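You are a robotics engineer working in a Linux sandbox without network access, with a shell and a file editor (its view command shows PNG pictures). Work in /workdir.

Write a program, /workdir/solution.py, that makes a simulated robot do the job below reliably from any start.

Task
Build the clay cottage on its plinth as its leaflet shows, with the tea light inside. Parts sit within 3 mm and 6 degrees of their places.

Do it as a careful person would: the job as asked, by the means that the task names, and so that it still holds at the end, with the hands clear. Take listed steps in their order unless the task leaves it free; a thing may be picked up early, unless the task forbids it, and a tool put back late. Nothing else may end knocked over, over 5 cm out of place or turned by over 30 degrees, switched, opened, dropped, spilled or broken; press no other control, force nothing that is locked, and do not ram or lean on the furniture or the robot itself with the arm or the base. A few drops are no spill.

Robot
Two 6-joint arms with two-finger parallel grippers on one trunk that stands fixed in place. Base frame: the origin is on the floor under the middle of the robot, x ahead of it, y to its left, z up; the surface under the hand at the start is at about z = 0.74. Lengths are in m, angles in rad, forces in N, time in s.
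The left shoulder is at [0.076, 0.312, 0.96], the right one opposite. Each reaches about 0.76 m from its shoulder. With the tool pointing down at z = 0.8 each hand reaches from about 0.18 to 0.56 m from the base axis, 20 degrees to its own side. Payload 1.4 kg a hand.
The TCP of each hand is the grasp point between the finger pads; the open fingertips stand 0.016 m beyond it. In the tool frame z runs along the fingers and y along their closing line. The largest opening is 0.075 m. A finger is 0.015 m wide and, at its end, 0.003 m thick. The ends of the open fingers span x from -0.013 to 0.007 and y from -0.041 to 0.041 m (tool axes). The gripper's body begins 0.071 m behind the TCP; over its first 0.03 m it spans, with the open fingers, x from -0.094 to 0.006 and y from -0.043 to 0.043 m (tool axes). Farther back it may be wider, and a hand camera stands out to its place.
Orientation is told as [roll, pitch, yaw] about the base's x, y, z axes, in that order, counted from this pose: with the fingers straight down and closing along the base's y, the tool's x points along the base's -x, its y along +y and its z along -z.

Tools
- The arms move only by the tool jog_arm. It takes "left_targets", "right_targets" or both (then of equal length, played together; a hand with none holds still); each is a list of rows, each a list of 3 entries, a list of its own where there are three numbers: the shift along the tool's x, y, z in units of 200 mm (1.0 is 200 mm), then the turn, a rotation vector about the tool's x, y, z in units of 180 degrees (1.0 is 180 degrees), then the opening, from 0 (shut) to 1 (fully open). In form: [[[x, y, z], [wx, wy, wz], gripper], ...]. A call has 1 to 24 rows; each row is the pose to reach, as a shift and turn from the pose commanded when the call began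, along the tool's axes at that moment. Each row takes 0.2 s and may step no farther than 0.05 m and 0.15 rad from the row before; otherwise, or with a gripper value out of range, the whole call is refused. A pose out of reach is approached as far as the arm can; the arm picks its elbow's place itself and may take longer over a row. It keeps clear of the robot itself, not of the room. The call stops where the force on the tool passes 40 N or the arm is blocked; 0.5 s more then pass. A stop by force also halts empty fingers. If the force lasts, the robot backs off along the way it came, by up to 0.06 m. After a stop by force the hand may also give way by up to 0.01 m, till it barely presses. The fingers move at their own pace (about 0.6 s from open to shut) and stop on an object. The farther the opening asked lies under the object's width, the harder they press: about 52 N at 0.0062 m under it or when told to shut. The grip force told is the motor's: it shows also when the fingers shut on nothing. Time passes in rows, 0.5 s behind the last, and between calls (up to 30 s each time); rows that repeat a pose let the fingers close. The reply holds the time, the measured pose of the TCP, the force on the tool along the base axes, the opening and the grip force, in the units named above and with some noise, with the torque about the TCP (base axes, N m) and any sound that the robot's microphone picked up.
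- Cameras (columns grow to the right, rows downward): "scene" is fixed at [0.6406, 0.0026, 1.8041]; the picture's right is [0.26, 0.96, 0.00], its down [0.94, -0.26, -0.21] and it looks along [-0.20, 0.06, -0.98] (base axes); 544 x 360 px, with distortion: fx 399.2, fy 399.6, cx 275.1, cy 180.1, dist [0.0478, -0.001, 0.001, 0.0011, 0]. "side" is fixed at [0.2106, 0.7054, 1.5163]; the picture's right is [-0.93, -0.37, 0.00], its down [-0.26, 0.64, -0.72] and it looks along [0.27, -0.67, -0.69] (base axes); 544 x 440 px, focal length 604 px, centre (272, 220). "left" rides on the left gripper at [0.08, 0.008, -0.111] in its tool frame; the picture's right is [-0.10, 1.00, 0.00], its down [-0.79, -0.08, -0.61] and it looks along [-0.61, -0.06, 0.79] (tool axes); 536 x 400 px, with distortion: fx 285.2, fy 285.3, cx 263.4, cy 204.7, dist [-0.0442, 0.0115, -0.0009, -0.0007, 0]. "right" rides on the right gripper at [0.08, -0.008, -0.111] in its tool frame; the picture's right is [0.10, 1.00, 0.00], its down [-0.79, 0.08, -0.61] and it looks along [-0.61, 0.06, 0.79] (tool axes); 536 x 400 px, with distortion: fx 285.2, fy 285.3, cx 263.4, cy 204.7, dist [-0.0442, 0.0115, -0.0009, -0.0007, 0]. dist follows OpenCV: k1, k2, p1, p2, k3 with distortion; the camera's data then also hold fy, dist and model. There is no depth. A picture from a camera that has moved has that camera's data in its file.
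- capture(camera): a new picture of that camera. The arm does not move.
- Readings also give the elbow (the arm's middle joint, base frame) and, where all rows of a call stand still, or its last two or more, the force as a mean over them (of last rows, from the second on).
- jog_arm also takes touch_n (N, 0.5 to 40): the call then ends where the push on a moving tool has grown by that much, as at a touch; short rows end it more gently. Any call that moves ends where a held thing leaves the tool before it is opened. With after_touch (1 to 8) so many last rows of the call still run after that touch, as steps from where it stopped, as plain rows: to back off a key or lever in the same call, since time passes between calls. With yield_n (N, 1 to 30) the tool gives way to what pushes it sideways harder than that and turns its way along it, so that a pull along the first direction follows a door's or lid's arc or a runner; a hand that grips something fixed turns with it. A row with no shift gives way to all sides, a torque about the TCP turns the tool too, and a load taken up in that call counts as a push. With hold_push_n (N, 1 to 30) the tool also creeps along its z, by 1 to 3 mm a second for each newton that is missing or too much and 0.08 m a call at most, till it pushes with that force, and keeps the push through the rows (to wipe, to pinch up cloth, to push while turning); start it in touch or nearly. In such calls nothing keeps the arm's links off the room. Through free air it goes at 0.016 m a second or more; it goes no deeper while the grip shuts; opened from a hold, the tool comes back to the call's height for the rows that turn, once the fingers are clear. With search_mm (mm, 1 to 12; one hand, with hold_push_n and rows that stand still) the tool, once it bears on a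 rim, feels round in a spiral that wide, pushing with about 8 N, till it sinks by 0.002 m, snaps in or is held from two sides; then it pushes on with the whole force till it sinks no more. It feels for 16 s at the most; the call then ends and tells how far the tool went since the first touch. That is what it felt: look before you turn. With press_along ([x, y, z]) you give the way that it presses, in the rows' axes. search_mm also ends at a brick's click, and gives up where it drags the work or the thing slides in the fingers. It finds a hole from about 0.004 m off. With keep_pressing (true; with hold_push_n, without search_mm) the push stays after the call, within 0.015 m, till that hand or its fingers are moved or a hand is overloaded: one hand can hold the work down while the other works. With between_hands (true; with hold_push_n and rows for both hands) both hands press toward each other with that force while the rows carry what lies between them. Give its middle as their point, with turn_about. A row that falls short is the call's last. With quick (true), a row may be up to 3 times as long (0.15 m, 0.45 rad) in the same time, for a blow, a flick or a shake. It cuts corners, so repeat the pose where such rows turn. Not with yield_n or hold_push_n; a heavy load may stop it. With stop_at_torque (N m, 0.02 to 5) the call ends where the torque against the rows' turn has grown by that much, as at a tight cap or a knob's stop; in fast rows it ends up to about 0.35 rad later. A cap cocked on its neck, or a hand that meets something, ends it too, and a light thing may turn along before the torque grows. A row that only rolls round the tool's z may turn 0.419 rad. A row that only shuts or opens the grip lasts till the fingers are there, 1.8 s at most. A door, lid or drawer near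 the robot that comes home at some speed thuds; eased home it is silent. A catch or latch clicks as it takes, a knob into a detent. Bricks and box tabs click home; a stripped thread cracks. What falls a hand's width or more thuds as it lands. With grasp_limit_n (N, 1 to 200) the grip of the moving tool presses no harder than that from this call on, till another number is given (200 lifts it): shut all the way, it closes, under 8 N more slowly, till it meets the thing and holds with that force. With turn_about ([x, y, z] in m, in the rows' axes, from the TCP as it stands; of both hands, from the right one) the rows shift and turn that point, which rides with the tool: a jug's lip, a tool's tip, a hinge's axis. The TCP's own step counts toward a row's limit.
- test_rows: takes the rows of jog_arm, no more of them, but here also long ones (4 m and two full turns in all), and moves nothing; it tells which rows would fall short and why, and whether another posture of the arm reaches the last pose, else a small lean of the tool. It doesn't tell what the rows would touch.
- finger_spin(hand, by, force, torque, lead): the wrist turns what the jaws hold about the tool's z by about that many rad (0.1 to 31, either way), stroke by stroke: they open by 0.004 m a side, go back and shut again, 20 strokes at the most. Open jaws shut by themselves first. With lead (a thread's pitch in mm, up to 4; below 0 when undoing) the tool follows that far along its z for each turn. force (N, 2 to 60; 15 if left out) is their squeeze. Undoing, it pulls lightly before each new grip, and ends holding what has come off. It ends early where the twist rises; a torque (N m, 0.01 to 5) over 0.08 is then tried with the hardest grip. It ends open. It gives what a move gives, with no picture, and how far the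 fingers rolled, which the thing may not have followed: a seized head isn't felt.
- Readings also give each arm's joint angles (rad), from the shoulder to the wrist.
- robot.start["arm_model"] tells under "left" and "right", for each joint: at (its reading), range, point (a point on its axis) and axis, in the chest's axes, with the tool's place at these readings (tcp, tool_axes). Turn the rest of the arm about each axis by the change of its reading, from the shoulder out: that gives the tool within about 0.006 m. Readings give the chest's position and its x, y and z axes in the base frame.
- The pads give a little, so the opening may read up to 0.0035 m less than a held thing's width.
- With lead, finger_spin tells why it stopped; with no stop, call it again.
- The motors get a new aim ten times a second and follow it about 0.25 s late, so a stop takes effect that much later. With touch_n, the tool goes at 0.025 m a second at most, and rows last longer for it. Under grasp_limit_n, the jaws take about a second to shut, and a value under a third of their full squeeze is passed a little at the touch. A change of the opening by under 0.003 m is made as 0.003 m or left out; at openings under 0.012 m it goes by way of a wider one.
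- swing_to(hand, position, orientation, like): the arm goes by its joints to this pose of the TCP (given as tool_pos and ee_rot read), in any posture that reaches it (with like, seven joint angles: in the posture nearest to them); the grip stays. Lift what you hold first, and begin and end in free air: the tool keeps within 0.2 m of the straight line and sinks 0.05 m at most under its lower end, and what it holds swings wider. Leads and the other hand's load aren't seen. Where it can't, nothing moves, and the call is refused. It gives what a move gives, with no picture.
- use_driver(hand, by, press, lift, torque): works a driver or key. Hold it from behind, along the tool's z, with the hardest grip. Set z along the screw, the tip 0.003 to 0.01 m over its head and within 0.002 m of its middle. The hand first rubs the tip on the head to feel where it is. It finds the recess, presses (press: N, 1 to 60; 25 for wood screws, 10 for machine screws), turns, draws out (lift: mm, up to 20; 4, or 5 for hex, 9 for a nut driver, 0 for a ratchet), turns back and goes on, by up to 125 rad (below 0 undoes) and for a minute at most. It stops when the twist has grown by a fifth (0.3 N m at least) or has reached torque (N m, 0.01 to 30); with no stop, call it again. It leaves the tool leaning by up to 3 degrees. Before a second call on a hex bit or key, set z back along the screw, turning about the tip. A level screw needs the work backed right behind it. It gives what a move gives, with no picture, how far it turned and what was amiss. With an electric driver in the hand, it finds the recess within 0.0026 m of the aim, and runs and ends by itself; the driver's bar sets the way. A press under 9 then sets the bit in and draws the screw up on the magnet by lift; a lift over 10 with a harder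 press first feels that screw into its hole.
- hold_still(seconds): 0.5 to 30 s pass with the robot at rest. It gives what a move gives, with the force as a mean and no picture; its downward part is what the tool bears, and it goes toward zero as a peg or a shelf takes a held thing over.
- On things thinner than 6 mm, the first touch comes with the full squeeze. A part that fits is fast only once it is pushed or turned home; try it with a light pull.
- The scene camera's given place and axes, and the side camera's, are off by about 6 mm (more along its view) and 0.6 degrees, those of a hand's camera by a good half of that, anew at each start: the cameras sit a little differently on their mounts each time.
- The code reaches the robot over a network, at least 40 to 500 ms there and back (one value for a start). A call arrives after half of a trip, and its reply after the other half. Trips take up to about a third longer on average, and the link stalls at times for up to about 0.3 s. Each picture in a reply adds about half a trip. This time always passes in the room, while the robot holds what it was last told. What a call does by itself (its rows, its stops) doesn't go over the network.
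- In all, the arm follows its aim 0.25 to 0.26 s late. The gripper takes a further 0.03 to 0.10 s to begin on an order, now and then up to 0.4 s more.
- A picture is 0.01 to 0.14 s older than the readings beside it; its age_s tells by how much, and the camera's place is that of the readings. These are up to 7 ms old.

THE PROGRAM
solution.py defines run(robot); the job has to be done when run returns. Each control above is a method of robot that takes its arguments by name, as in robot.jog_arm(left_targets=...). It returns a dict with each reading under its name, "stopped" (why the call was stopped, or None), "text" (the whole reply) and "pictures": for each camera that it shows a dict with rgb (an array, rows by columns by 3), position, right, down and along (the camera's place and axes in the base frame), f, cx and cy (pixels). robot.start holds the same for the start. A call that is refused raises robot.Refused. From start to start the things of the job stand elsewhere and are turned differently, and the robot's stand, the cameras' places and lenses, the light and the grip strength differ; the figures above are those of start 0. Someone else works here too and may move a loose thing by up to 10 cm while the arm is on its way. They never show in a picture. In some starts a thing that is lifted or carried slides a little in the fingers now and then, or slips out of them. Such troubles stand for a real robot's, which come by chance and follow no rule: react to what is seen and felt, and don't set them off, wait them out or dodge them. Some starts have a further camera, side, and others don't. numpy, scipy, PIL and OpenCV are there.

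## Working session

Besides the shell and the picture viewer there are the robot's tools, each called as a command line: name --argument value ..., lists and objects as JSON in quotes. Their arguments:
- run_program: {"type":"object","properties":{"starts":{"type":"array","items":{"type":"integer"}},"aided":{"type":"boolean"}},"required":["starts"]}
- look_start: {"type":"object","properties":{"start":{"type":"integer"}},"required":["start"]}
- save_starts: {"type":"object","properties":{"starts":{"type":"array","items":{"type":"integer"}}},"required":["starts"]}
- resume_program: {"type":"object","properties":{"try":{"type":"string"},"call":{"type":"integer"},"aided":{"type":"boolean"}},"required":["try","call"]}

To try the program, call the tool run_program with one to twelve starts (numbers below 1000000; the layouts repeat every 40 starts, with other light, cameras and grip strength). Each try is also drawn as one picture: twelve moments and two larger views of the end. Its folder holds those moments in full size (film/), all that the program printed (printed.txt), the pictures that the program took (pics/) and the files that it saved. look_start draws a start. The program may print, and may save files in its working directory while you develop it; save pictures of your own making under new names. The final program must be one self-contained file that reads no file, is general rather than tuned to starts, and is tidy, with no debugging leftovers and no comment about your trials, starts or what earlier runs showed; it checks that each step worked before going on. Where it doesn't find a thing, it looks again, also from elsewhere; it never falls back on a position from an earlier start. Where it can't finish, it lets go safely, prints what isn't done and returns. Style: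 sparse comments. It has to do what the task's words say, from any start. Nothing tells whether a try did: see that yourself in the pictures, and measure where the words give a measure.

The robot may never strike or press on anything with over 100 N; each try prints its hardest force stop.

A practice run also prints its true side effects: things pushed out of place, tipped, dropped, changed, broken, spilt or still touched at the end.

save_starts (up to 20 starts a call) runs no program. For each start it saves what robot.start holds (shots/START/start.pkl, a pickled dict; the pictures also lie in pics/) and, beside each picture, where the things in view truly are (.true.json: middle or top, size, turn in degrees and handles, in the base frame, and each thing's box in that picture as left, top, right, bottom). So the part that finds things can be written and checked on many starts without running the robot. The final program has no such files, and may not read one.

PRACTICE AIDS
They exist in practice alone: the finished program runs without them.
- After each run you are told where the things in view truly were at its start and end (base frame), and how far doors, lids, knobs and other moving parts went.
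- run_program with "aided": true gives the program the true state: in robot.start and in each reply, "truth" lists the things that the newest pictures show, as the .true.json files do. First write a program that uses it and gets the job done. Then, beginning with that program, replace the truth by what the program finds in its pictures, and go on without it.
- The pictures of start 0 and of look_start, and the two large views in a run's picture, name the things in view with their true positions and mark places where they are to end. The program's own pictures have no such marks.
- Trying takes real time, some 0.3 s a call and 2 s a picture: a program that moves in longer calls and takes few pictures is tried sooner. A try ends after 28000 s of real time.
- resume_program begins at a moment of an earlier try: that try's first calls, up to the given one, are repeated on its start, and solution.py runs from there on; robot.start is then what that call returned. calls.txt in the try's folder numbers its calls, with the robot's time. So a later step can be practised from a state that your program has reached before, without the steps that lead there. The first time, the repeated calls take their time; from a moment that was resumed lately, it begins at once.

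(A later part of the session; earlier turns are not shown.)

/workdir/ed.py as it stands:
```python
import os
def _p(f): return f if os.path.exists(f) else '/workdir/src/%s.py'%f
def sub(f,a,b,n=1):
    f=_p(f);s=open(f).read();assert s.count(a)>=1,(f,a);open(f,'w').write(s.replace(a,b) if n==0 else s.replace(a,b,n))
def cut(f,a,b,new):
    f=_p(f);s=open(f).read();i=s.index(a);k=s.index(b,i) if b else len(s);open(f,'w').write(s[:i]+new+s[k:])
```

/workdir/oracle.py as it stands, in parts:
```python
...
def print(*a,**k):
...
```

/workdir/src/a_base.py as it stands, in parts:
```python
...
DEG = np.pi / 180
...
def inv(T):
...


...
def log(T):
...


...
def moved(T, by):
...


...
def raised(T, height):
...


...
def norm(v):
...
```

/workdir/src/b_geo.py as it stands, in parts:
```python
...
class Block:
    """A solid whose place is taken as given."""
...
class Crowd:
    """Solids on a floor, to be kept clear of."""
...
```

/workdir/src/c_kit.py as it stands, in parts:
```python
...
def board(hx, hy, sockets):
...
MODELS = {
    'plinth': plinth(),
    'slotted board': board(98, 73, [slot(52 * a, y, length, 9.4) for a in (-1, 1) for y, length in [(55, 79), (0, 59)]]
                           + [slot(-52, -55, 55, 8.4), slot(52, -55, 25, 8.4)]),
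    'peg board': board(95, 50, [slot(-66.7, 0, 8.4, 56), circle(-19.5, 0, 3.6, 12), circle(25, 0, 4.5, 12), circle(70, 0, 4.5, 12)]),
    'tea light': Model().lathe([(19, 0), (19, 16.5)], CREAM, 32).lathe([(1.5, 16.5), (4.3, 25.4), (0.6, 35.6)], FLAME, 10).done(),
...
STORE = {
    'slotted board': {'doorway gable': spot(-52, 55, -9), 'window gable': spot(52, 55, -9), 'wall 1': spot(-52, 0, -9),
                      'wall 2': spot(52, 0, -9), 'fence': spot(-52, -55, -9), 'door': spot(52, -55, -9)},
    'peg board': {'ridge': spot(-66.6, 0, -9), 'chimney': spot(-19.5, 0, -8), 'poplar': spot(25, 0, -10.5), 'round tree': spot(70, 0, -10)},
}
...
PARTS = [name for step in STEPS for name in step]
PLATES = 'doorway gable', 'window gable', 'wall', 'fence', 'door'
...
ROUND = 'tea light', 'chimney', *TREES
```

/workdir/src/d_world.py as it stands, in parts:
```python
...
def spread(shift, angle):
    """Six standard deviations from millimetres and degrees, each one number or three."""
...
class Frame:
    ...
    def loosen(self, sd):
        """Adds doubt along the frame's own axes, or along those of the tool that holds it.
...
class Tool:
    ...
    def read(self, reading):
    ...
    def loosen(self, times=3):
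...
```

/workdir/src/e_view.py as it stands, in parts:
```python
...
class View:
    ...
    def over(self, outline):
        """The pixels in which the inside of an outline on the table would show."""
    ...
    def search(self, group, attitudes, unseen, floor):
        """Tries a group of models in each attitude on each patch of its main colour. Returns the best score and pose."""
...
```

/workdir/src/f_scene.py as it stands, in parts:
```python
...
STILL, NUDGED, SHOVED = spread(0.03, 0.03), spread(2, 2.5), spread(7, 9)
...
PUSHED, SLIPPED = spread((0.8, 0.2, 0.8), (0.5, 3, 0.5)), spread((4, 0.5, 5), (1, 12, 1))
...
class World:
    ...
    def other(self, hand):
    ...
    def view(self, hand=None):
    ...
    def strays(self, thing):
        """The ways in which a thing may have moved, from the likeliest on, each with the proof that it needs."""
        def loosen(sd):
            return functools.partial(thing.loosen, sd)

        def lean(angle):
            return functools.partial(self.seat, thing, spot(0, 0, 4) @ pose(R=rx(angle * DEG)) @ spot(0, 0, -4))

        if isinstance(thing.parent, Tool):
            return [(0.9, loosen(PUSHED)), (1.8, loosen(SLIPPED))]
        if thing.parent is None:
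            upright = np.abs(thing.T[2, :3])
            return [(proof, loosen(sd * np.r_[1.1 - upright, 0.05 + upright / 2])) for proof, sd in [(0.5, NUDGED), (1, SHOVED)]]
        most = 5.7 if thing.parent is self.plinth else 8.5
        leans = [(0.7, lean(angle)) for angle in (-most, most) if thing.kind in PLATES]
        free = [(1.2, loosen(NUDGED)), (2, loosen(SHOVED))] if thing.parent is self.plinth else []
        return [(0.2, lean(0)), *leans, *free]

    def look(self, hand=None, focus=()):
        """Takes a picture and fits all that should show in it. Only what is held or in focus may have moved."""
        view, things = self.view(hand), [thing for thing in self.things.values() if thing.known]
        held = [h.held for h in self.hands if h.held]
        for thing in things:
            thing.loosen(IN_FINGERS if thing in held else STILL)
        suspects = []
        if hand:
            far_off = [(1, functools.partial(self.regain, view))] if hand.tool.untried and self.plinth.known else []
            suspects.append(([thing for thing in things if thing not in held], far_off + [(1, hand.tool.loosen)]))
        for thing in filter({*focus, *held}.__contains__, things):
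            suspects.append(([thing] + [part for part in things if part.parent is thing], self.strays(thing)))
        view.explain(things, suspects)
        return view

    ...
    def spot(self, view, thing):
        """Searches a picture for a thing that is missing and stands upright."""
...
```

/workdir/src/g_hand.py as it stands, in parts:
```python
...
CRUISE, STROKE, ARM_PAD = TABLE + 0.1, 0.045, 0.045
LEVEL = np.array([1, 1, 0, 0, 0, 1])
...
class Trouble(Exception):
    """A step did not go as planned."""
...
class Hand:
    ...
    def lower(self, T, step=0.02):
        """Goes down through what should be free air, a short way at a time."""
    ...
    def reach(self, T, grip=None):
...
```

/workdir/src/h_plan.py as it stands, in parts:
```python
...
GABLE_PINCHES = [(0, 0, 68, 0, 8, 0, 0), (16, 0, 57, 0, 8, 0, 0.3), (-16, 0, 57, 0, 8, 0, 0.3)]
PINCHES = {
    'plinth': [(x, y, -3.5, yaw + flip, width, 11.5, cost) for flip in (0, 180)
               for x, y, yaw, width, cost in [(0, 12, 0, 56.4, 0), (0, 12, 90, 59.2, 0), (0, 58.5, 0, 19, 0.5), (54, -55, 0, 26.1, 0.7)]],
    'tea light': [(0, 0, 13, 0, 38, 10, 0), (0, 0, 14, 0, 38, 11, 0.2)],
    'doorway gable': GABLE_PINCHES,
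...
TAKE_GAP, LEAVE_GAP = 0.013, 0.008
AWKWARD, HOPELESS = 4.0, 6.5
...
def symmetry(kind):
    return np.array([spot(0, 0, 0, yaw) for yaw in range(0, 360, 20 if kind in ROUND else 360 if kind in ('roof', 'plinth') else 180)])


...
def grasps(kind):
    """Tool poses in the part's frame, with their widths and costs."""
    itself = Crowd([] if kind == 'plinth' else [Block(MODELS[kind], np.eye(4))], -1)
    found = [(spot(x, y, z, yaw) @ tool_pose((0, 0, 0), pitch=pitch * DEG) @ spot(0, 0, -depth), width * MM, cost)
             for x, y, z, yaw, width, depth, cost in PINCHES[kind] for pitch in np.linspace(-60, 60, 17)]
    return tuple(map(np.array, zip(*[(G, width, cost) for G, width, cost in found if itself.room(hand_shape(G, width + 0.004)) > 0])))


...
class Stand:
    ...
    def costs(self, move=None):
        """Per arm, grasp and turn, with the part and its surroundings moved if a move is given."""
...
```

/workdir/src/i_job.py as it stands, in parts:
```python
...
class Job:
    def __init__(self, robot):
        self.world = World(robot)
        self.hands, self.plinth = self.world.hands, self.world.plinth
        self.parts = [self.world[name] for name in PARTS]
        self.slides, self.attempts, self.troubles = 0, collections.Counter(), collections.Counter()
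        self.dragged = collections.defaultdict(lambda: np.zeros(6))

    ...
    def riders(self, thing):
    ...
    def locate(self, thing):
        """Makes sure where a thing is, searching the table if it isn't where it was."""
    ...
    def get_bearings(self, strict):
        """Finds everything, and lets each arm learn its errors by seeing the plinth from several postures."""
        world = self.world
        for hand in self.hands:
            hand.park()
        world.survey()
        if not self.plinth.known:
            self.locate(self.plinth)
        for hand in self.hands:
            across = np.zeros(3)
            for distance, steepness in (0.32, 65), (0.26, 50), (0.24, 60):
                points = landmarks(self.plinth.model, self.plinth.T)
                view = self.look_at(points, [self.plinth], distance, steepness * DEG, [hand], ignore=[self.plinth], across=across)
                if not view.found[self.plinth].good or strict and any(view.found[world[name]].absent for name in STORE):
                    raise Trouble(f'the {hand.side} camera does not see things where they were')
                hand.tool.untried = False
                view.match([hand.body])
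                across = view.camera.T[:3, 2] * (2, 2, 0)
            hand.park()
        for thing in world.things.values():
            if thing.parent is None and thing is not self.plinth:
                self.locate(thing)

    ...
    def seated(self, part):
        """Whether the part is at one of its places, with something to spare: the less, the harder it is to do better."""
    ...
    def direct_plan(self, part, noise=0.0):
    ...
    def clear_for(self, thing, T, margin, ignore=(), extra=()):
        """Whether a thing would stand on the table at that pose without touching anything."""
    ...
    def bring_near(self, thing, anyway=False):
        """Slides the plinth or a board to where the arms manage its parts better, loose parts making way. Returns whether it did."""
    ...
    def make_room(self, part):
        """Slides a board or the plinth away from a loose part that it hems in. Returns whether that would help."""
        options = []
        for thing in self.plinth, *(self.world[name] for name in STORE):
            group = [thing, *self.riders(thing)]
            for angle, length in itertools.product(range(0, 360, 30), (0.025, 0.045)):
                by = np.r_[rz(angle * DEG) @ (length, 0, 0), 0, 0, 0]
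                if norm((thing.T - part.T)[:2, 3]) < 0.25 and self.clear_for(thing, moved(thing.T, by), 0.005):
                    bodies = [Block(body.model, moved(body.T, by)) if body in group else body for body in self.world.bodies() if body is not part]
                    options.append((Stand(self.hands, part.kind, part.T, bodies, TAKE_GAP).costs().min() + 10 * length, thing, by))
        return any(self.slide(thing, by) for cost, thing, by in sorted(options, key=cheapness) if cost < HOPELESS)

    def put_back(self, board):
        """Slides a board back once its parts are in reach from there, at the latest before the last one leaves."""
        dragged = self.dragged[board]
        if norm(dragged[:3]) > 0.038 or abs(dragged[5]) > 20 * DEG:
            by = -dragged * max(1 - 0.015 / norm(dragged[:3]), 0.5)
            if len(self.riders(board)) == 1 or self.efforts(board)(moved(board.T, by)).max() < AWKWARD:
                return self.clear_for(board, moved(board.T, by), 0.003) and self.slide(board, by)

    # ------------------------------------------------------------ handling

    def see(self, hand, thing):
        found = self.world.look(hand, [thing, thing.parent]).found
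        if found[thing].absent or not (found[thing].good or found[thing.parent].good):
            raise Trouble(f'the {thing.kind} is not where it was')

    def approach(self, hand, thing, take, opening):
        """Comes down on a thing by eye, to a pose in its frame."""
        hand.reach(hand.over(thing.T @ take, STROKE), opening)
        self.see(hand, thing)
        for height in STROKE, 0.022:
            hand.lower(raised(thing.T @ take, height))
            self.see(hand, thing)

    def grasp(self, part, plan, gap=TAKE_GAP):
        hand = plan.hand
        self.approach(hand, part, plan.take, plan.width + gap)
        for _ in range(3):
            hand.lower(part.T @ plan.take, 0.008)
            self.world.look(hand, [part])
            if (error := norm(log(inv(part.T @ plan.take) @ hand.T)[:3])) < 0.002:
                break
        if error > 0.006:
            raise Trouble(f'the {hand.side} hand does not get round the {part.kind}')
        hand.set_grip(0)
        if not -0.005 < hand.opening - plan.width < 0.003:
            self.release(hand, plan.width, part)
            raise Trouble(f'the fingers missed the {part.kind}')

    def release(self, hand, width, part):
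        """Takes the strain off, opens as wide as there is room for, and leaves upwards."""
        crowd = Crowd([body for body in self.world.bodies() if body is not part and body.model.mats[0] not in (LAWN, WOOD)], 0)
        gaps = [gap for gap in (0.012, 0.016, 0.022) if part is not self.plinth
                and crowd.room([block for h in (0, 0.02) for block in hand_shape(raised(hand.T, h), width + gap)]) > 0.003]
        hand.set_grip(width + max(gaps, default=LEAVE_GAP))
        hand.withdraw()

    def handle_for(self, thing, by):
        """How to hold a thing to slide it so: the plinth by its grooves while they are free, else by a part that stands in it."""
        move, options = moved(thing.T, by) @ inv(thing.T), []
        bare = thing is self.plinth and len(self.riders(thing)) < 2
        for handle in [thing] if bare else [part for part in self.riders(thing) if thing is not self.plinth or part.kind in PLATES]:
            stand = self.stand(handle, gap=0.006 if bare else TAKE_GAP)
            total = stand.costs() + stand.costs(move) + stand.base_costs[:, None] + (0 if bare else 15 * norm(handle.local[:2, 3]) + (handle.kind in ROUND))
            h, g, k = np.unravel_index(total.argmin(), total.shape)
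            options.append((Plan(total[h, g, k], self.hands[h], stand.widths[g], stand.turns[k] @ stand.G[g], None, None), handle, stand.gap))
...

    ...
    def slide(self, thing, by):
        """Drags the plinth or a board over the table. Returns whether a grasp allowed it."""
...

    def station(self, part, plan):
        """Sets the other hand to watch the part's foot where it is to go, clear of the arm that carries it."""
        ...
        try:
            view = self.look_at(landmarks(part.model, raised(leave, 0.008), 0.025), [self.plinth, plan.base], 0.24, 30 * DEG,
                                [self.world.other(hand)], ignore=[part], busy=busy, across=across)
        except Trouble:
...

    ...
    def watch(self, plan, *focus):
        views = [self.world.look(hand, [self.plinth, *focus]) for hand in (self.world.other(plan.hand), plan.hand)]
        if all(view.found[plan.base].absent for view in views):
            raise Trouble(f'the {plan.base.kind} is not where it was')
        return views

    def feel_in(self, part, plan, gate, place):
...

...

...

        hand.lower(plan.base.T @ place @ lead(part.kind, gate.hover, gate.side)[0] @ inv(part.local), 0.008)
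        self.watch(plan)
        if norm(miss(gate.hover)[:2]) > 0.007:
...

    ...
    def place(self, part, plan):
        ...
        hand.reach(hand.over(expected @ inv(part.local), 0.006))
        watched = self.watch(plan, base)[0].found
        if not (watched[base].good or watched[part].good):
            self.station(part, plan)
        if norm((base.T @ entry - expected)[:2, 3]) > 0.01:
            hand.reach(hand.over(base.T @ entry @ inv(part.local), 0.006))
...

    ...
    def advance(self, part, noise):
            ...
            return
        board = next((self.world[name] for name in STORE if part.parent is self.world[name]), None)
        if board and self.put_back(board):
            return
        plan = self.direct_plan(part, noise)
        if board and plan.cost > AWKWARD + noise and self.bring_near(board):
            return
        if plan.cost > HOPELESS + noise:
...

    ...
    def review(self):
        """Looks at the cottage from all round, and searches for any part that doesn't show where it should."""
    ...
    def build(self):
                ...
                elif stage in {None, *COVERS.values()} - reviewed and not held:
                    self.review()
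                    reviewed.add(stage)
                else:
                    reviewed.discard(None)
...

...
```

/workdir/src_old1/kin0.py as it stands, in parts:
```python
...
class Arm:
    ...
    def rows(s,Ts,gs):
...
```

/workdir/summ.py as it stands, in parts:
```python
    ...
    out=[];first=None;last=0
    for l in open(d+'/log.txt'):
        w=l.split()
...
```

```bash
cd /workdir && ls *.py | tr '\n' ' '; echo; cat oracle.py; cat dev_live.py; cat replay.py; ls -d */ | tr '\n' ' '
```

```text
bundle.py calib0.py chain.py chain2.py chain3.py chk.py cmp.py dev0.py dev1.py dev2.py dev_live.py ed.py errs.py exp_arms.py exp_body.py exp_ctl.py exp_ins.py exp_j4.py exp_tree.py faces.py fit2.py fitgrip.py fitkin.py fitpart.py fitpl.py fitsb.py ins.py kitpar.py lay.py lg.py lock.py mont.py oracle.py pv.py replay.py rv.py solution.py step.py summ.py t.py t2.py tr.py trees.py yaws.py 
# planning-only dry run: perfect arms, no pictures after the survey
import os;os.environ['OMP_NUM_THREADS']=os.environ['OPENBLAS_NUM_THREADS']='1'
exec(open('dev2.py').read())
for f in ['src/h_plan.py','src/i_job.py']: exec(compile(open('/workdir/'+f).read(),f,'exec'))
cv2.setNumThreads(1);STICKING=STICKING*1e-3
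import traceback
class Dry(Still):
    def __init__(s,n): super().__init__(n);s.t=0;s.looks=0;s.calls=0
def send(h,orders,grips=None,**o):
    r=h.robot;r.calls+=1;r.t+=0.2*len(orders)+0.9
    q,room=h.tool.solve(np.array(orders))
    if room.min()<-0.15: LOG.append('!unreach %.2f'%room.min())
    h.order=orders[-1];h.tool.read(q[-1]);h.grip=(grips or [h.grip])[-1];h.opening=h.grip if h.grip>0 else getattr(h,'expect',0);h.body.model=gripper_at(round(h.opening*1e4));return True
Hand.send=send
class FV:
    def __init__(s,c): s.camera=c;s.found=collections.defaultdict(lambda:Match(100,50,1,500,1))
    def match(s,*a): pass
    def explain(s,*a): pass
World.face=lambda *a:True
Hand.pressing=lambda h,T,p,f:h.joints_for(T)
def look(w,hand=None,focus=()): w.robot.looks+=1;return FV(hand.camera if hand else w.overhead)
World.look=look
_survey=World.survey
def survey(w):
    q=[h.tool.reading for h in w.hands]
    for h in w.hands: h.tool.read(np.delete(w.robot.start[h.side+'_joint angles'],2))
    _survey(w)
    for h,a in zip(w.hands,q): h.tool.read(a)
    seen=set();it=titems(w.robot.n)
    for k,T in it:
        if k in('plinth','slotted board','peg board','tea light','roof'):
            n=k if k!='roof' else 'roof 2' if 'roof 1' in seen else 'roof 1';seen.add(n);w[n].put(None,T,STILL)
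    for b,sl in STORE.items():
        if b not in seen:
            for k,T in it:
                if k in sl: w[b].put(None,T@inv(sl[k]),STILL)
    w.clutter=[c for c in w.clutter if all(norm((app(c.T,c.model.middle)-w[n].T[:3,3])[:2])>0.13 for n in w.things if w[n].known)]
World.survey=survey
def wrap(name,f):
    g=getattr(Job,name)
    def h(j,*a,**k):
        f(j,*a);return g(j,*a,**k)
    setattr(Job,name,h)
def pit(T): return round(np.arcsin(-T[2,0])*57.3)
def lg(j,part,plan,*a):
    plan.hand.expect=plan.width-0.001
    LOG.append('%s:%s%.1f/%d%s'%(part.name[:3]+part.name[-1],plan.hand.side[0].upper(),plan.cost,pit(part.T@plan.take),'' if plan.leave is None or pit(plan.base.T@plan.leave@plan.take)==pit(part.T@plan.take) else '>%d'%pit(plan.base.T@plan.leave@plan.take)))
wrap('grasp',lg)
wrap('slide',lambda j,t,by:LOG.append('SLIDE %s %s %d'%(t.name[:4],(by[:2]*1e3).round().astype(int).tolist(),by[5]*57.3)))
wrap('fetch',lambda j,p:LOG.append('FETCH'))
wrap('relay_plan',lambda j,p,*a:LOG.append('RELAY'))
_vp=viewpoint
def viewpoint(w,hands,points,*a,**k):
    h,T=_vp(w,hands,points,*a,**k)
    if 'busy' in k:
        d=(T@h.camera.local)[:3,3]-points.mean(0) if h else None
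        if not h or norm(d)>0.42: LOG.append('(w%d,%d)'%(norm(d)*100,np.arcsin(d[2]/norm(d))*57.3) if h else '(NOWATCH)')
    return h,T
_print=print
def print(*a,**k):
    if str(a[0]).startswith('Trying'): LOG.append('!!'+a[0][14:])
    else: _print(*a,**k)
def release(j,hand,*a,_r=Job.release):
    for p in j.parts:
        if p.parent is j.plinth: p.local=min((pl@S for pl in PLACES[p.kind] for S in symmetry(p.kind)),key=lambda T:norm(log(inv(T)@p.local)*[30,30,30,1,1,1]))
        elif p.parent is None and p.known: p.local[2,3]=TABLE
    _r(j,hand,*a)
Job.release=release
if __name__=='__main__':
  for n in eval(sys.argv[1]):
    LOG=[];t0=time.time();r=Dry(n);r.n=n;j=Job(r)
    try: j.get_bearings();j.build();res='OK' if all(map(j.seated,j.parts)) else 'UNSEATED'
    except Trouble as e: res='FAIL '+str(e)
    except Exception: res=traceback.format_exc()
    print(n,res,'cpu %.0f sim %.0f looks %d calls %d'%(time.time()-t0,r.t,r.looks,r.calls),' '.join(LOG),flush=True)


import pickle,time,traceback
np.set_printoptions(precision=1,suppress=True,linewidth=250)
_F=[None];_S=[];_N=[3];_T=[0];_TR=[None];_J=[None]
def say(*a):
    if _F[0] is None: _F[0]=open('log.txt','w')
    print('%4.0f'%_T[0],*a,file=_F[0],flush=True)
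def mmdeg(T): return '[%s]'%' '.join('%.1f'%v for v in log(T)*[1e3,1e3,1e3,57.3,57.3,57.3])
SHORT={'slotted board':'SB','peg board':'PB','plinth':'PL','tea light':'tea','doorway gable':'gD','window gable':'gW','wall 1':'w1','wall 2':'w2','roof 1':'r1','roof 2':'r2','round tree':'rnd','chimney':'chi','poplar':'pop','fence':'fen','ridge':'rid'}
def sn(b): return SHORT.get(b.name,b.name)
def near_place(w,p):
    pl=[w.plinth.T@a@S for a in PLACES[p.kind] for S in symmetry(p.kind)]
    E=min((inv(T)@p.T for T in pl),key=lambda E:norm(log(E)*[30,30,10,1,1,1]))
    return E
class _R:
    def __init__(s,r): s.r=r;s.start=r.start;s.Refused=r.Refused
    def capture(s,**k):
        r=s.r.capture(**k);_N[0]+=1;_TR[0]=r.get('truth');return r
    def __getattr__(s,n):
        def f(**k):
            try: r=getattr(s.r,n)(**k)
            except s.Refused as e: say('REFUSED',str(e)[:200]);raise
            _T[0]=r.get('t',_T[0]);s.last=r
            if r.get('stopped') or any(x in r['text'] for x in('reach','left the','slip','sound','heard','thud','click','crack')): say('TEXT',r.get('stopped'),[l for l in r['text'].splitlines() if not l.startswith(('left_','right_','chest','t:'))])
            return r
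        return f
def _state(w):
    nm=lambda o:None if o is None else o.name if isinstance(o,Frame) else 'tool%d'%o.s
    return dict(P=np.float32(w.filter.P),frames={o.name+str(k):(nm(o.parent),o.local) for k,o in enumerate(w.filter.owners) if isinstance(o,Frame)},
      tools=[{k:v for k,v in vars(h.tool).items() if k!='filter'} for h in w.hands],hands=[(h.opening,nm(h.held),getattr(h.camera,'cloth',None)) for h in w.hands],top=w.top)
_look=World.look
def look(w,hand=None,focus=()):
    st=_state(w);t0=time.process_time();before={b:(b.parent,b.local) for b in w.things.values() if b.known};v=_look(w,hand,focus)
    _S.append(dict(n=_N[0],side=hand.side if hand else 'scene',before=st,after={k:x for k,x in _state(w).items() if k!='P'},truth=_TR[0],focus=[getattr(b,'name',None) for b in focus]))
    j=_J[0];focus=[b for b in v.found if b is j.focus or b is j.focus.parent or b is w.plinth or (not v.found[b].good and v.found[b].edges>=100)]
    out=['%s:%d/%.2f/%.2f'%(sn(b),v.found[b].edges,v.found[b].fit,v.found[b].fill) for b in focus]
    for b,(par,loc) in before.items():
        d=log(inv(loc)@b.local)
        if norm(d[:3])>0.0015 or norm(d[3:])>0.035: out.append('MOVED %s%s'%(sn(b),mmdeg(inv(loc)@b.local)))
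    p=j.focus;e=''
    if p.known and p.name in PARTS and w.plinth.known and norm(near_place(w,p)[:3,3])<0.1: e='at'+mmdeg(near_place(w,p))
    elif p.known and j.plan and not j.plan.hand.held and hand is j.plan.hand: e='to'+mmdeg(inv(p.T@j.plan.take)@hand.T)
    f='lag%s'%(difference(hand.read_pose(),hand.order)[:3]*1e3) if j.plan and hand is j.plan.hand else ''
    say('  #%d'%_N[0],hand.side[0].upper() if hand else 'S',e,f,*out)
    return v
World.look=look
def _wrap(name,before=None,after=None):
    g=getattr(Job,name)
    def h(j,*a,**k):
        if before: before(j,*a)
        try: r=g(j,*a,**k)
        except Trouble as t:
            if not hasattr(t,'said'): t.said=1;say('TROUBLE in',name,t)
            raise
        if after: after(j,r,*a)
        return r
    setattr(Job,name,h)
def _pit(T): return round(np.arcsin(-T[2,0])*57.3)
def _grasp(j,p,plan,*a):
    j.focus,j.plan=p,plan;say('GRASP',p.name,plan.hand.side,'cost %.1f pitch %d'%(plan.cost,_pit(p.T@plan.take)),(p.T[:3,3]*1e3).round(),'take',(plan.take[:3,3]*1e3).round())
def _loc(j,t): j.focus,j.plan=t,None;say('LOCATE',t.name,t.known)
_wrap('grasp',_grasp,lambda j,r,p,plan,*a:say('  gripped %.1f of %.1f'%(plan.hand.opening*1e3,plan.width*1e3)))
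_wrap('locate',_loc,lambda j,r,t:say('  found',t.name,(t.T[:3,3]*1e3).round(),round(heading(t.T)*57.3)))
_wrap('place',lambda j,p,plan:(setattr(j,'focus',p),setattr(j,'plan',plan),say('PLACE',p.name,'in hand',mmdeg(plan.take@p.local),'pitch',_pit(plan.base.T@plan.leave@plan.take))),lambda j,r,p,plan:say('DONE',p.name,mmdeg(near_place(j.world,p)),j.seated(p)))
_wrap('slide',lambda j,t,by:say('SLIDE',t.name,(t.T[:2,3]*1e3).round(),round(heading(t.T)*57.3),'by',(by[:2]*1e3).round(),round(by[5]*57.3)))
_wrap('fetch',lambda j,p:(setattr(j,'focus',p),say('FETCH',p.name,(p.T[:3,3]*1e3).round())))
_wrap('station',lambda j,p,plan:(setattr(j,'focus',p),setattr(j,'plan',None)))
_wrap('rest_plan',lambda j,p,*a:say('REST',p.name))
_wrap('relay_plan',lambda j,p,*a:say('RELAY',p.name))
_sg=Hand.set_grip;_go=Hand.go
def set_grip(h,o):
    j=_J[0];p=j.focus;T0=h.T;R=(p.T[:3,:3] if p.known else np.eye(3)).T;mid=[]
    def go(h,*a,**k): r=_go(h,*a,**k);mid.append(h.T);return r
    Hand.go=go
    try: _sg(h,o)
    finally: Hand.go=_go
    say('  SHUT' if o==0 else '  OPEN',sn(p),R@(mid[0]-T0)[:3,3]*1e3,R@(h.T-mid[0])[:3,3]*1e3)
Hand.set_grip=set_grip
_dr=Job.drag
def drag(j,h,t,by):
    _p=Hand.pressing;tr=[];T0=t.T
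    def pr(h,T,p,f): tr.append('%.0f/%.1f/z%.1f'%(norm((t.T-T0)[:2,3])*1e3,norm(f[:2]),(h.T-T)[2,3]*1e3));return _p(h,T,p,f)
    Hand.pressing=pr
    try: _dr(j,h,t,by)
    finally: Hand.pressing=_p;say('  DRAG',*tr)
Job.drag=drag
_wrap('insert',lambda j,p,plan,g:(say('INSERT',p.name,g.hover.z),setattr(j,'n0',_N[0])),lambda j,r,p,plan,g:say('IN',sn(p),g.hover.z,(_N[0]-j.n0)//4))
_wrap('straighten',lambda j,p,n:(setattr(j,'focus',p),setattr(j,'plan',None),say('STRAIGHTEN',p.name,mmdeg(near_place(j.world,p)))),lambda j,r,p,n:say('  straightened',r,mmdeg(near_place(j.world,p))))
_wrap('review',lambda j:(setattr(j,'plan',None),say('REVIEW')),lambda j,r:[say('  final',p.name,mmdeg(near_place(j.world,p))) for p in j.parts if p.known])
def _corner(j):
    p,plan,g,place,side=j.feel;E=inv(plan.base.T@plan.leave)@p.T;c=lead(p.kind,g.hover,side)[1];d=side.T@(app(E,c)-c)*1e3;r=side.T@log(E)[3:]*57.3*np.linalg.det(side)
    return '(%.1f %.1f %.1f t%.1f l%.1f)'%(*d,r[1],-r[0])
_fi=Job.feel_in
def feel_in(j,p,plan,g,place):
    sides=g.side;j.feel=(p,plan,g,place,sides);j.trail=[];P0=j.plinth.T
    try: _fi(j,p,plan,g,place)
    finally: say('  FEEL',sn(p),'%d/%d/%g'%(np.arctan2(sides[1,0],sides[0,0])*57.3,np.linalg.det(sides).round(),g.hover.tip+g.hover.lean),*j.trail,'seen',_corner(j) if p.known else '','pl %.1f'%(norm((j.plinth.T-P0)[:2,3])*1e3));j.feel=None
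Job.feel_in=feel_in;Job.feel=None
_fo=Hand.follow
def follow(h,postures,step):
    j=_J[0];log_=j.feel and step==0.004
    if log_ and not j.trail: j.trail.append(_corner(j))
    r=_fo(h,postures,step)
    if log_: j.trail.append(_corner(j))
    return r
Hand.follow=follow
_wrap('advance');_wrap('recover')
_init=Job.__init__
def init(j,robot): _init(j,robot);_J[0]=j;j.focus,j.plan=j.plinth,None
Job.__init__=init
_run=run
def run(robot):
    t0=time.time()
    try: _run(_R(robot))
    except Exception: say(traceback.format_exc());print(traceback.format_exc()[-300:])
    j=_J[0];say('END real %.0f cpu %.0f'%(time.time()-t0,time.process_time()),[p.name for p in j.parts if not j.seated(p)])
    pickle.dump(_S,open('log.pkl','wb'))
exec(open('/workdir/dev2.py').read())
for f in ['src/h_plan.py','src/i_job.py']: exec(compile(open('/workdir/'+f).read(),f,'exec'))
class Rep(Still):
    def capture(s,camera): return {'pictures':{camera:s.pic}}
_logs={}
def picfile(run,n):
    fs=sorted(glob.glob(f'/workdir/runs/{run}/pics/*.png'),key=lambda f:(int(f.split('/')[-1].split('_')[0]),f))
    return fs[n-4+len([f for f in fs if '/000_' in f])]
def load(run,n,when='before'):
    """world as it was at picture n of a run; returns job, hand"""
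    if run not in _logs: _logs[run]=pickle.load(open(f'/workdir/runs/{run}/log.pkl','rb'))
    e=[x for x in _logs[run] if x['n']==n][0];r=Rep(0);r.pic=loadpic(picfile(run,n))
    r.start['pictures']['scene']=loadpic(f'/workdir/runs/{run}/pics/000_scene.png')
    j=Job(r);w=j.world;w.overhead.put(None,np.eye(4),np.zeros(6))
    for h in w.hands: h.tool.untried=False
    st=e[when];w.filter.P=np.float64(e['before']['P']);w.top=st['top']
    tools={'tool%d'%h.s:h.tool for h in w.hands}
    for k,o in enumerate(w.filter.owners):
        if isinstance(o,Frame):
            p,l=st['frames'][o.name+str(k)];o.local=l;o.parent=None if p is None else tools.get(p) or w[p]
    for h,t,(op,held,cl) in zip(w.hands,st['tools'],st['hands']):
        vars(h.tool).update(t);h.opening=op;h.body.model=gripper_at(round(op*1e4));h.held=w[held] if held else None
        if cl is not None: h.camera.cloth=cl
    return j,{h.side:h for h in w.hands}.get(e['side']),e
def wire(v,blocks,im,scale=2,col=(0,255,255),flip=True):
    if flip: im=im[::-1,::-1].copy()
    for b in blocks:
        V=app(inv(v.camera.T)@b.T,b.model.verts);uv=v.lens.bend(v.lens.pixel(V))
        for a,c in {tuple(x) for x in b.model.ends}:
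            if min(V[a,2],V[c,2])>0.03: cv2.line(im,tuple(np.int32((uv[a]+.5)*scale)),tuple(np.int32((uv[c]+.5)*scale)),col,1,cv2.LINE_AA)
    return im[::-1,::-1].copy() if flip else im
exp/ old/ pics/ runs/ shots/ src/ src_old1/ src_old2/ src_old3/ src_old4/ src_old5/ src_old6/ src_old7/ src_old8/ src_old9/ start0/ v/ 
```

```bash
cd /workdir && ls runs | cut -c1-3 | uniq -c | tail -12; grep -H "SLIDE" runs/02[3-9]_*/log.txt | grep -v plinth | sed 's#runs/##;s#/log.txt##' | head -60
```

```text
      1 018
      1 019
      2 020
      1 021
      6 022
     12 023
      4 024
     12 025
      1 026
     12 027
      1 028
     12 029
023_start16: 543 SLIDE slotted board [489. 345.] -90 by [  5. -38.] 0
023_start17: 266 SLIDE slotted board [544. 257.] -85 by [-37.  -5.] 0
023_start18: 424 SLIDE slotted board [565. 213.] -97 by [-69.  11.] 0
023_start18: 607 SLIDE slotted board [505. 219.] -104 by [45. -5.] 5
023_start19: 331 SLIDE slotted board [520. 224.] -91 by [-17. -12.] 0
023_start21: 249 SLIDE slotted board [579. 241.] -96 by [-76.  11.] 0
023_start21: 460 SLIDE slotted board [513. 247.] -103 by [51. -5.] 5
023_start43: 348 SLIDE slotted board [534. 280.] -86 by [-34.   0.] 0
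023_start68: 421 SLIDE slotted board [570. 156.] -103 by [-80.  16.] 0
023_start68: 704 SLIDE slotted board [495. 166.] -109 by [59. -8.] 4
025_start25: 286 SLIDE slotted board [542. 164.] -90 by [-41.   4.] 0
025_start27: 321 SLIDE slotted board [521. 299.] -93 by [-23.   1.] 0
025_start29: 420 SLIDE slotted board [552. 278.] -89 by [-50.   1.] 0
025_start29: 642 SLIDE slotted board [511. 278.] -91 by [27. -1.] 1
025_start33: 311 SLIDE slotted board [539. 250.] -101 by [-41.   5.] 0
025_start35: 277 SLIDE slotted board [592. 263.] -84 by [-86.  -3.] 0
025_start35: 423 SLIDE slotted board [520. 253.] -92 by [-15.   1.] 0
025_start35: 593 SLIDE slotted board [511. 253.] -93 by [67.  7.] 7
025_start35: 640 SLIDE slotted board [573. 261.] -89 by [-17.   5.] 0
027_start108: 564 SLIDE slotted board [571. 157.] -103 by [-83.  23.] 0
027_start108: 912 SLIDE slotted board [496. 173.] -110 by [ 60. -12.] 5
027_start41:1108 SLIDE peg board [ 354. -240.] -106 by [-11.  27.] 0
027_start45: 234 SLIDE slotted board [540. 206.] -89 by [-51.   6.] 0
027_start45: 425 SLIDE slotted board [497. 207.] -91 by [34. -4.] 1
027_start49: 242 SLIDE slotted board [601. 281.] -102 by [-96.  18.] 0
027_start49: 632 SLIDE slotted board [517. 290.] -110 by [70. -7.] 7
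027_start57: 271 SLIDE slotted board [544. 255.] -85 by [-44.   1.] 0
027_start57: 419 SLIDE slotted board [507. 255.] -87 by [23. -0.] 1
027_start83: 347 SLIDE slotted board [533. 281.] -86 by [-33.  -2.] 0
029_start116: 715 SLIDE peg board [ 315. -296.] -89 by [25.  0.] 0
029_start148: 399 SLIDE slotted board [572. 158.] -103 by [-92.  18.] 0
029_start148: 771 SLIDE slotted board [488. 170.] -109 by [ 68. -10.] 5
029_start48: 169 SLIDE slotted board [520. 324.] -90 by [-18. -18.] 0
029_start50: 306 SLIDE slotted board [578. 277.] -74 by [-57.  -8.] 0
029_start50: 425 SLIDE slotted board [527. 270.] -73 by [39.  5.] -1
029_start50: 462 SLIDE slotted board [562. 275.] -76 by [-43.  -4.] 0
029_start50: 494 SLIDE slotted board [525. 273.] -73 by [42.  4.] -1
029_start50: 522 SLIDE slotted board [572. 279.] -77 by [-52.  -6.] 0
029_start50: 558 SLIDE slotted board [527. 274.] -74 by [42.  3.] 0
029_start50: 588 SLIDE slotted board [579. 278.] -77 by [-61.  -6.] 0
029_start50: 702 SLIDE slotted board [525. 272.] -77 by [46.  3.] 2
029_start76: 714 SLIDE peg board [ 315. -297.] -89 by [25.  0.] 0
029_start97: 294 SLIDE slotted board [544. 256.] -85 by [-42.   0.] 0
```

```bash
cd /workdir && grep -h "GRASP plinth" runs/02[3-9]_*/log.txt | sed 's/.*pitch \(-*[0-9]*\).*/\1/' | sort -n | uniq -c | tr '\n' ';'; echo; cat > t.py <<'E'
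import glob,re,collections
SH={'tea light':'tea','doorway gable':'gD','window gable':'gW','wall 1':'w1','wall 2':'w2','roof 1':'r1','roof 2':'r2','round tree':'rnd','chimney':'chi','poplar':'pop','fence':'fen','ridge':'rid','door':'door'}
def good(l,k):
    m=re.search(r' '+k+r':(\d+)/([\d.]+)/([\d.]+)',l)
    return bool(m) and int(m[1])>=12 and float(m[2])>.55 and float(m[3])>.4
C=collections.Counter()
for f in sorted(glob.glob('runs/02[79]_*/log.txt')):
    L=open(f).read().splitlines()
    for i,l in enumerate(L):
        m=re.search(r'PLACE (.*) in hand',l)
        if not m: continue
        k=SH[m[1]];rows=[]
        for x in L[i+1:]:
            if '#' in x[:9]: rows.append(x)
            elif 'TEXT' not in x: break
        if len(rows)<4: C['short']+=1;continue
        for name,(a,b) in (('first',rows[:2]),('last',rows[-2:])):
            ok=(good(a,k),good(a,'PL'),good(b,'PL'));C[name,ok]+=1
            if not ok[2] and not (ok[0] and ok[1]): print(f[5:-8],name,k,a[:110],'|',b[:110])
for k in sorted(C,key=str): print(k,C[k])
E
python t.py
```

```text
      8 7;     10 8;     10 15;     13 22;      3 37;
027_start54 first w1  581   #104 R   PL:593/0.93/1.00 w1:49/0.48/1.00 |  581   #105 L  lag[-0.6  3.6  1.4] w1:164/0.71/0.85 MOVED w1[-2.0 0.1 1.8 0.2 3.0 0.1]
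('first', (False, False, True)) 39
('first', (False, True, False)) 1
('first', (False, True, True)) 24
('first', (True, False, True)) 3
('first', (True, True, False)) 6
('first', (True, True, True)) 244
('last', (False, True, True)) 20
('last', (True, False, True)) 3
('last', (True, True, False)) 4
('last', (True, True, True)) 290
short 3
```

```bash
cd /workdir && cat > t.py <<'E'
from ed import *
cut('i_job','    def put_back(self, board):','    # ------------------------------------------------------------ handling','''    def put_back(self, board):
        """Slides a board that is empty back to about where it stood. Returns whether it did."""
        dragged = self.dragged[board]
        if self.riders(board) or norm(dragged[:3]) < 0.036 and abs(dragged[5]) < 18 * DEG:
            return False
        self.locate(board)
        rests = sorted(self.world.rng.normal(0, spread(14, 5) * LEVEL, (80, 6)), key=lambda rest: norm(rest - 0.15 * dragged))
        ways = [rest - dragged for rest in rests if norm(rest[:3]) < 0.03]
        return any(all(self.clear_for(board, moved(board.T, by * share), 0.003) for share in (1, 0.5)) and self.slide(board, by) for by in ways)

''')
cut('i_job','    def see(self, hand, thing):','    def grasp(self, part, plan','''    def approach(self, hand, thing, take, opening):
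        """Comes down on a thing by eye, to a pose in its frame. From high up it may lie outside the picture."""
        hand.reach(hand.over(thing.T @ take, STROKE), opening)
        for height in None, STROKE, 0.022:
            if height:
                hand.lower(raised(thing.T @ take, height))
            found = self.world.look(hand, [thing, thing.parent]).found
            if found[thing].absent or (height or found[thing].edges > 40) and not (found[thing].good or found[thing.parent].good):
                raise Trouble(f'the {thing.kind} is not where it was')

''')
sub('i_job','''        board = next((self.world[name] for name in STORE if part.parent is self.world[name]), None)
        if board and self.put_back(board):
            return
        plan = self.direct_plan(part, noise)
        if board and plan.cost > AWKWARD + noise and self.bring_near(board):
''','''        plan = self.direct_plan(part, noise)
        if part.parent in self.boards and plan.cost > AWKWARD + noise and self.bring_near(part.parent):
''')
sub('i_job','''        self.parts = [self.world[name] for name in PARTS]
''','''        self.parts, self.boards = [self.world[name] for name in PARTS], [self.world[name] for name in STORE]
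''')
sub('i_job','any(view.found[world[name]].absent for name in STORE)','any(view.found[board].absent for board in self.boards)')
sub('i_job','for thing in self.plinth, *(self.world[name] for name in STORE):','for thing in self.plinth, *self.boards:')
sub('i_job','''                    self.review()
                    reviewed.add(stage)
''','''                    if troubles[part] > 3 or not any(map(self.put_back, self.boards)):
                        self.review()
                        reviewed.add(stage)
''')
sub('i_job','for gap in (0.012, 0.016, 0.022) if part is not self.plinth','for gap in (0.012, 0.016, 0.022) if part in self.parts')
cut('i_job','    def handle_for(self, thing, by):','            h, g, k =','''    def handle_for(self, thing, by):
        """How to hold the plinth or a board to slide it so: by grooves that are free, or by a part that stands in it."""
        move, options = moved(thing.T, by) @ inv(thing.T), []
        for handle in [thing] + [part for part in self.riders(thing) if thing is not self.plinth or part.kind in PLATES]:
            stand = self.stand(handle, gap=0.006 if handle is thing else TAKE_GAP)
            total = stand.costs() + stand.costs(move) + stand.base_costs[:, None]
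            total += 0 if handle is thing else 15 * norm(handle.local[:2, 3]) + (handle.kind in ROUND)
''')
cut('h_plan',"    'plinth': [(x, y, -3.5","    'tea light': [(0, 0, 13",'''    **{kind: [(x, y, -3.5, yaw + flip, width, 11.5, cost) for flip in (0, 180) for x, y, yaw, width, cost in webs] for kind, webs in WEBS.items()},
''')
sub('h_plan','''PINCHES = {''','''WEBS = {'plinth': [(0, 12, 0, 56.4, 0), (0, 12, 90, 59.2, 0), (0, 58.5, 0, 19, 0.5), (54, -55, 0, 26.1, 0.7)],
        'slotted board': [(-52, -27.7, 0, 46.1, 0.8), (-52, -66.1, 0, 13.8, 1.2), (-52, 27.5, 0, 45.6, 0.8), (52, 27.5, 0, 45.6, 0.8)],
        'peg board': [(-83, 0, 90, 24.1, 1.3)]}
PINCHES = {''')
sub('h_plan',"360 if kind in ('roof', 'plinth') else 180","360 if kind in ('roof', *WEBS) else 180")
sub('h_plan',"Crowd([] if kind == 'plinth' else [Block(MODELS[kind], np.eye(4))], -1)","Crowd([Block(MODELS[kind], spot(0, 0, -9 * (kind in WEBS)))], -1)")
sub('h_plan',"for pitch in np.linspace(-60, 60, 17)]","for pitch in np.linspace(-60, 60, 17)\n             if kind not in WEBS or -20 < pitch < 40]")
sub('h_plan',"Crowd([Block(MODELS[kind], spot(0, 0, -9 * (kind in WEBS)))], -1)","Crowd([] if kind in WEBS else [Block(MODELS[kind], np.eye(4))], -1)")
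# watch
sub('i_job','''        views = [self.world.look(hand, [self.plinth, *focus]) for hand in (self.world.other(plan.hand), plan.hand)]
        if all(view.found[plan.base].absent for view in views):
''','''        views = [self.world.look(hand, [self.plinth, *focus]) for hand in (self.world.other(plan.hand), plan.hand)]
        if all(view.found[plan.base].absent for view in views) or plan.base in self.parts and not self.seated(plan.base):
''')
sub('i_job','''        watched = self.watch(plan, base)[0].found
        if not (watched[base].good or watched[part].good):
            self.station(part, plan)
''','''        watched, own = (view.found for view in self.watch(plan, *{base} & {*self.boards}))
        if not (watched[part].good or watched[base].good and own[base].good):
            self.station(part, plan)
''')
sub('i_job','''0.025), [self.plinth, plan.base], 0.24, 30 * DEG,''','''0.025), [self.plinth, *self.boards], 0.24, 30 * DEG,''')
sub('i_job','self.watch(plan, *{base} & {*self.boards})','self.watch(plan, *self.boards)')
sub('f_scene','''            return [(0.9, loosen(PUSHED)), (1.8, loosen(SLIPPED))]''','''            return [(0.9, loosen(PUSHED)), (1.3, thing.parent.loosen), (1.8, loosen(SLIPPED))]''')
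cut('f_scene','        most = 5.7 if','    def look(self','''        angles = (-5.7, 5.7) if thing.parent is self.plinth else (-8.5, 8.5, -18, 18)
        leans = [(0.7 + 0.6 * (abs(angle) > 10), lean(angle)) for angle in angles if thing.kind in PLATES]
        return [(0.2, lean(0)), *leans, (1.2 if thing.parent is self.plinth else 2, loosen(NUDGED)), (2 if thing.parent is self.plinth else 3, loosen(SHOVED))]

''')
E
python t.py; grep -n "boards" src/*.py
```

```text
src/c_kit.py:107:# Where the boards hold their parts.
src/i_job.py:19:        self.parts, self.boards = [self.world[name] for name in PARTS], [self.world[name] for name in STORE]
src/i_job.py:88:                if not view.found[self.plinth].good or strict and any(view.found[board].absent for board in self.boards):
src/i_job.py:240:        for thing in self.plinth, *self.boards:
src/i_job.py:384:            view = self.look_at(landmarks(part.model, raised(leave, 0.008), 0.025), [self.plinth, *self.boards], 0.24, 30 * DEG,
src/i_job.py:484:        watched, own = (view.found for view in self.watch(plan, *self.boards))
src/i_job.py:554:        if part.parent in self.boards and plan.cost > AWKWARD + noise and self.bring_near(part.parent):
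src/i_job.py:609:                    if troubles[part] > 3 or not any(map(self.put_back, self.boards)):
```

```bash
cd /workdir && cat > t.py <<'E'
from ed import *
sub('i_job','0.025), [self.plinth, *self.boards], 0.24, 30 * DEG,','0.025), self.supports(plan), 0.24, 30 * DEG,')
sub('i_job','self.watch(plan, *self.boards)','self.watch(plan)')
sub('i_job','self.world.look(hand, [self.plinth, *focus]) for hand in (self.world.other(plan.hand)','self.world.look(hand, [*self.supports(plan), *focus]) for hand in (self.world.other(plan.hand)')
sub('i_job','''    def station(self, part, plan):''','''    def supports(self, plan):
        """What may shift under a part that is being put in."""
        return [self.plinth] + [board for board in self.boards if board is plan.base]

    def station(self, part, plan):''')
sub('oracle.py','j.get_bearings();','j.get_bearings(False);')
sub('oracle.py',"print(n,res,'cpu","print(n,res,[(np.round(d[:2]*1e3).tolist(),round(d[5]*57.3)) for b,d in j.dragged.items() if b is not j.plinth],'cpu")
E
python t.py; cat dev2.py | head -40; (timeout 550 python oracle.py "[10,9,35,28,21,18]" > o1.txt 2>&1 &) ; timeout 550 python oracle.py "[36,1,29,5,17,8]" > o2.txt 2>&1; sleep 20; cut -c1-600 o1.txt o2.txt
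```

```text
import pickle,json,glob,time,sys
from mont import mont
from lay import truth
for f in ['src/a_base.py','src/b_geo.py','src/c_kit.py']: exec(compile(open('/workdir/'+f).read(),f,'exec'))
np.set_printoptions(precision=3,suppress=True,linewidth=190)
TN={'cottage plinth':'plinth','battery tea light':'tea light','side wall':'wall','clay fence':'fence','clay door':'door','roof half':'roof','roof ridge':'ridge','poplar tree':'poplar'}
def tpose(t):
    n=TN.get(t['name'],t['name']);z={'plinth':0.754,'slotted board':0.7545,'peg board':0.7545}.get(n,t['foot_top_z'][0])
    return n,pose((*t['centre'][:2],z),rz(t['yaw']*DEG))
def titems(s): return [tpose(t) for v in truth(s%40).values() for t in v if TN.get(t['name'],t['name']) in MODELS]
def campose(p):
    u,_,v=np.linalg.svd(np.c_[p['right'],p['down'],p['along']]);return pose(p['position'],u@v)
def loadpic(f):
    p=json.load(open(f[:-4]+'.json'));p['rgb']=cv2.imread(f)[...,::-1].copy();return p
def runpics(d): return [(f.split('_')[-1][:-4],loadpic(f)) for f in sorted(glob.glob(d+'/pics/*.png'))[4:]]
def start(s): return pickle.load(open(f'/workdir/shots/{s}/start.pkl','rb'))
MATN='DARK LAWN WHITE WOOD TILE BLUE BROWN FIR LIME STONE FLAME CREAM CLOTH'.split()
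for f in ['src/d_world.py','src/e_view.py']: exec(compile(open('/workdir/'+f).read(),f,'exec'))
def overlay(v,scale=2,flip=True,only=None):
    v.refresh();im=cv2.resize(np.uint8(v.image[...,::-1]),None,fx=scale,fy=scale,interpolation=cv2.INTER_CUBIC)
    for b,T in zip(v.shown,v.drawn):
        if only and b not in only: continue
        i,n,mat,be,co,wo=v.outline(b)
        if not len(i): continue
        uv=v.lens.pixel(app(T,b.model.points[i]));o,w=v.crossings(uv,n,3,mat,be,co);ok=((w>0.15)&(np.abs(o)<1.1)).any(1)
        for u,k in zip(v.lens.bend(uv),ok): cv2.circle(im,tuple(np.int32(((u+0.5)*scale-0.5)*16)),13,(255,0,255) if k else (0,0,255),-1,cv2.LINE_AA,4) if not k else cv2.circle(im,tuple(np.int32(((u+0.5)*scale-0.5)*16)),10,(255,80,0),-1,cv2.LINE_AA,4)
    return im[::-1,::-1].copy() if flip else im
def fmt(found): return ' '.join('%s:%d/%.2f/%.2f'%(b.name[:7],m.edges,m.fit,m.fill) for b,m in found.items() if m.edges>=12)
def rect(pic,T,x0,x1,y0,y1,res=0.1,step=5):
    lens=Lens(pic);X,Y=np.meshgrid(np.arange(x0,x1,res),np.arange(y1,y0,-res));P=app(T,np.stack([X,Y,0*X],-1)*MM)
    uv=lens.bend(lens.pixel(P)).astype(np.float32);im=cv2.remap(pic['rgb'][...,::-1].copy(),uv[...,0],uv[...,1],cv2.INTER_CUBIC)
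    g=im.copy()
    for x in range(int(np.ceil(x0/step))*step,int(x1),step):
        c=int((x-x0)/res);cv2.line(g,(c,0),(c,9999),(255,255,0) if x else (0,0,255),1)
        if x%(2*step)==0: cv2.putText(im,str(x),(c+1,10),0,0.35,(255,0,255))
    for y in range(int(np.ceil(y0/step))*step,int(y1),step):
        c=int((y1-y)/res);cv2.line(g,(0,c),(9999,c),(255,255,0) if y else (0,0,255),1)
        if y%(2*step)==0: cv2.putText(im,str(y),(1,c-1),0,0.35,(255,0,255))
    return cv2.addWeighted(im,0.7,g,0.3,0)
def facing(T):
10 OK [([4.0, -5.0], 1), ([0.0, 0.0], 0)] cpu 179 sim 1043 looks 275 calls 438 RELAY teat:L0.1/8 SLIDE plin [-154, -7] -37 plih:L0.2/23 teat:R0.1/8 SLIDE slot [-42, -10] 0 wal1:L1.1/8 dooe:L0.2/15 wine:L0.5/30 (NOWATCH) wal1:L2.2/30 wal2:L2.2/30 fene:L1.7/45 (NOWATCH) (w42,29) door:L0.4/0 SLIDE slot [46, 5] 0 slod:L0.9/8 roo1:R1.6/53>18 roo2:R4.6/38>30 ride:R1.2/15 chiy:R0.5/15 popr:R0.3/0 (NOWATCH) (w43,24) roue:R0.4/0
9 OK [([-3.0, -4.0], 0), ([0.0, 0.0], 0)] cpu 172 sim 1040 looks 274 calls 440 SLIDE plin [-75, -28] -21 plih:L0.2/23 (NOWATCH) teat:L0.1/8 SLIDE slot [-81, 11] 0 door:L1.3/7 (NOWATCH) wine:L0.2/15 dooe:L0.3/22>23 wal2:L2.2/30 wal1:L2.1/30 door:L0.5/0 fene:L1.7/45 SLIDE slot [78, -15] 0 slod:L0.9/8 roo1:R3.5/45>35 RELAY roo2:R2.5/30 (NOWATCH) (NOWATCH) (NOWATCH) roo2:L1.5/53>18 ride:R1.5/15 chiy:R0.6/22>23 popr:R1.3/22>23 roue:R0.4/0
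35 OK [([-3.0, -1.0], 0), ([0.0, 0.0], 0)] cpu 155 sim 1015 looks 259 calls 419 SLIDE plin [-77, -56] 54 plih:L0.1/8 teat:L0.1/8 SLIDE slot [-84, -10] 0 door:L1.3/7 dooe:L0.2/15 wine:L0.3/22>23 wal1:L2.2/30 wal2:L2.2/30 fene:L0.4/8 door:L1.0/7>8 SLIDE slot [80, 9] 0 slod:L0.9/8 roo2:R1.7/30>65 roo1:R0.9/38>3 ride:R1.1/8 chiy:R0.4/7>8 popr:R0.7/-7>-8 (NOWATCH) roue:R0.5/8
36 OK [([0.0, 0.0], 0), ([-1.0, 10.0], 0)] cpu 199 sim 982 looks 259 calls 404 SLIDE plin [-55, 25] -1 plih:R0.1/8 (NOWATCH) (NOWATCH) (w50,27) teat:R2.9/-38 (NOWATCH) dooe:L0.1/8 (NOWATCH) (w42,30) wine:L0.1/7>8 wal1:L2.2/30 wal2:L2.2/30 fene:L0.5/0 door:L0.9/7>8 SLIDE peg  [45, 0] 0 chiy:R1.6/15 roo2:R3.9/-30>5 roo1:R0.7/38>3 ride:R1.1/8 chiy:R0.4/7>8 popr:R0.6/0 (NOWATCH) roue:R0.5/7>8 SLIDE peg  [-46, 10] 0 pegd:R1.5/8
1 OK [([-22.0, 1.0], 0), ([0.0, 0.0], 0)] cpu 190 sim 1027 looks 269 calls 415 RELAY (NOWATCH) (w42,28) teat:R0.1/8 SLIDE plin [-97, -2] 47 plih:L0.1/15 teat:R0.1/8 SLIDE slot [-22, 1] 0 wal1:L1.1/15 (NOWATCH) (w43,34) dooe:L0.1/7>8 wine:L0.2/15 wal1:L2.2/30 wal2:L2.2/30 fene:L0.6/15 (NOWATCH) door:L0.4/0 (NOWATCH) roo2:R1.0/15>50 roo1:L1.5/45>10 ride:R1.1/7>8 chiy:R0.5/15 roue:R0.5/0 popr:R0.2/0
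```

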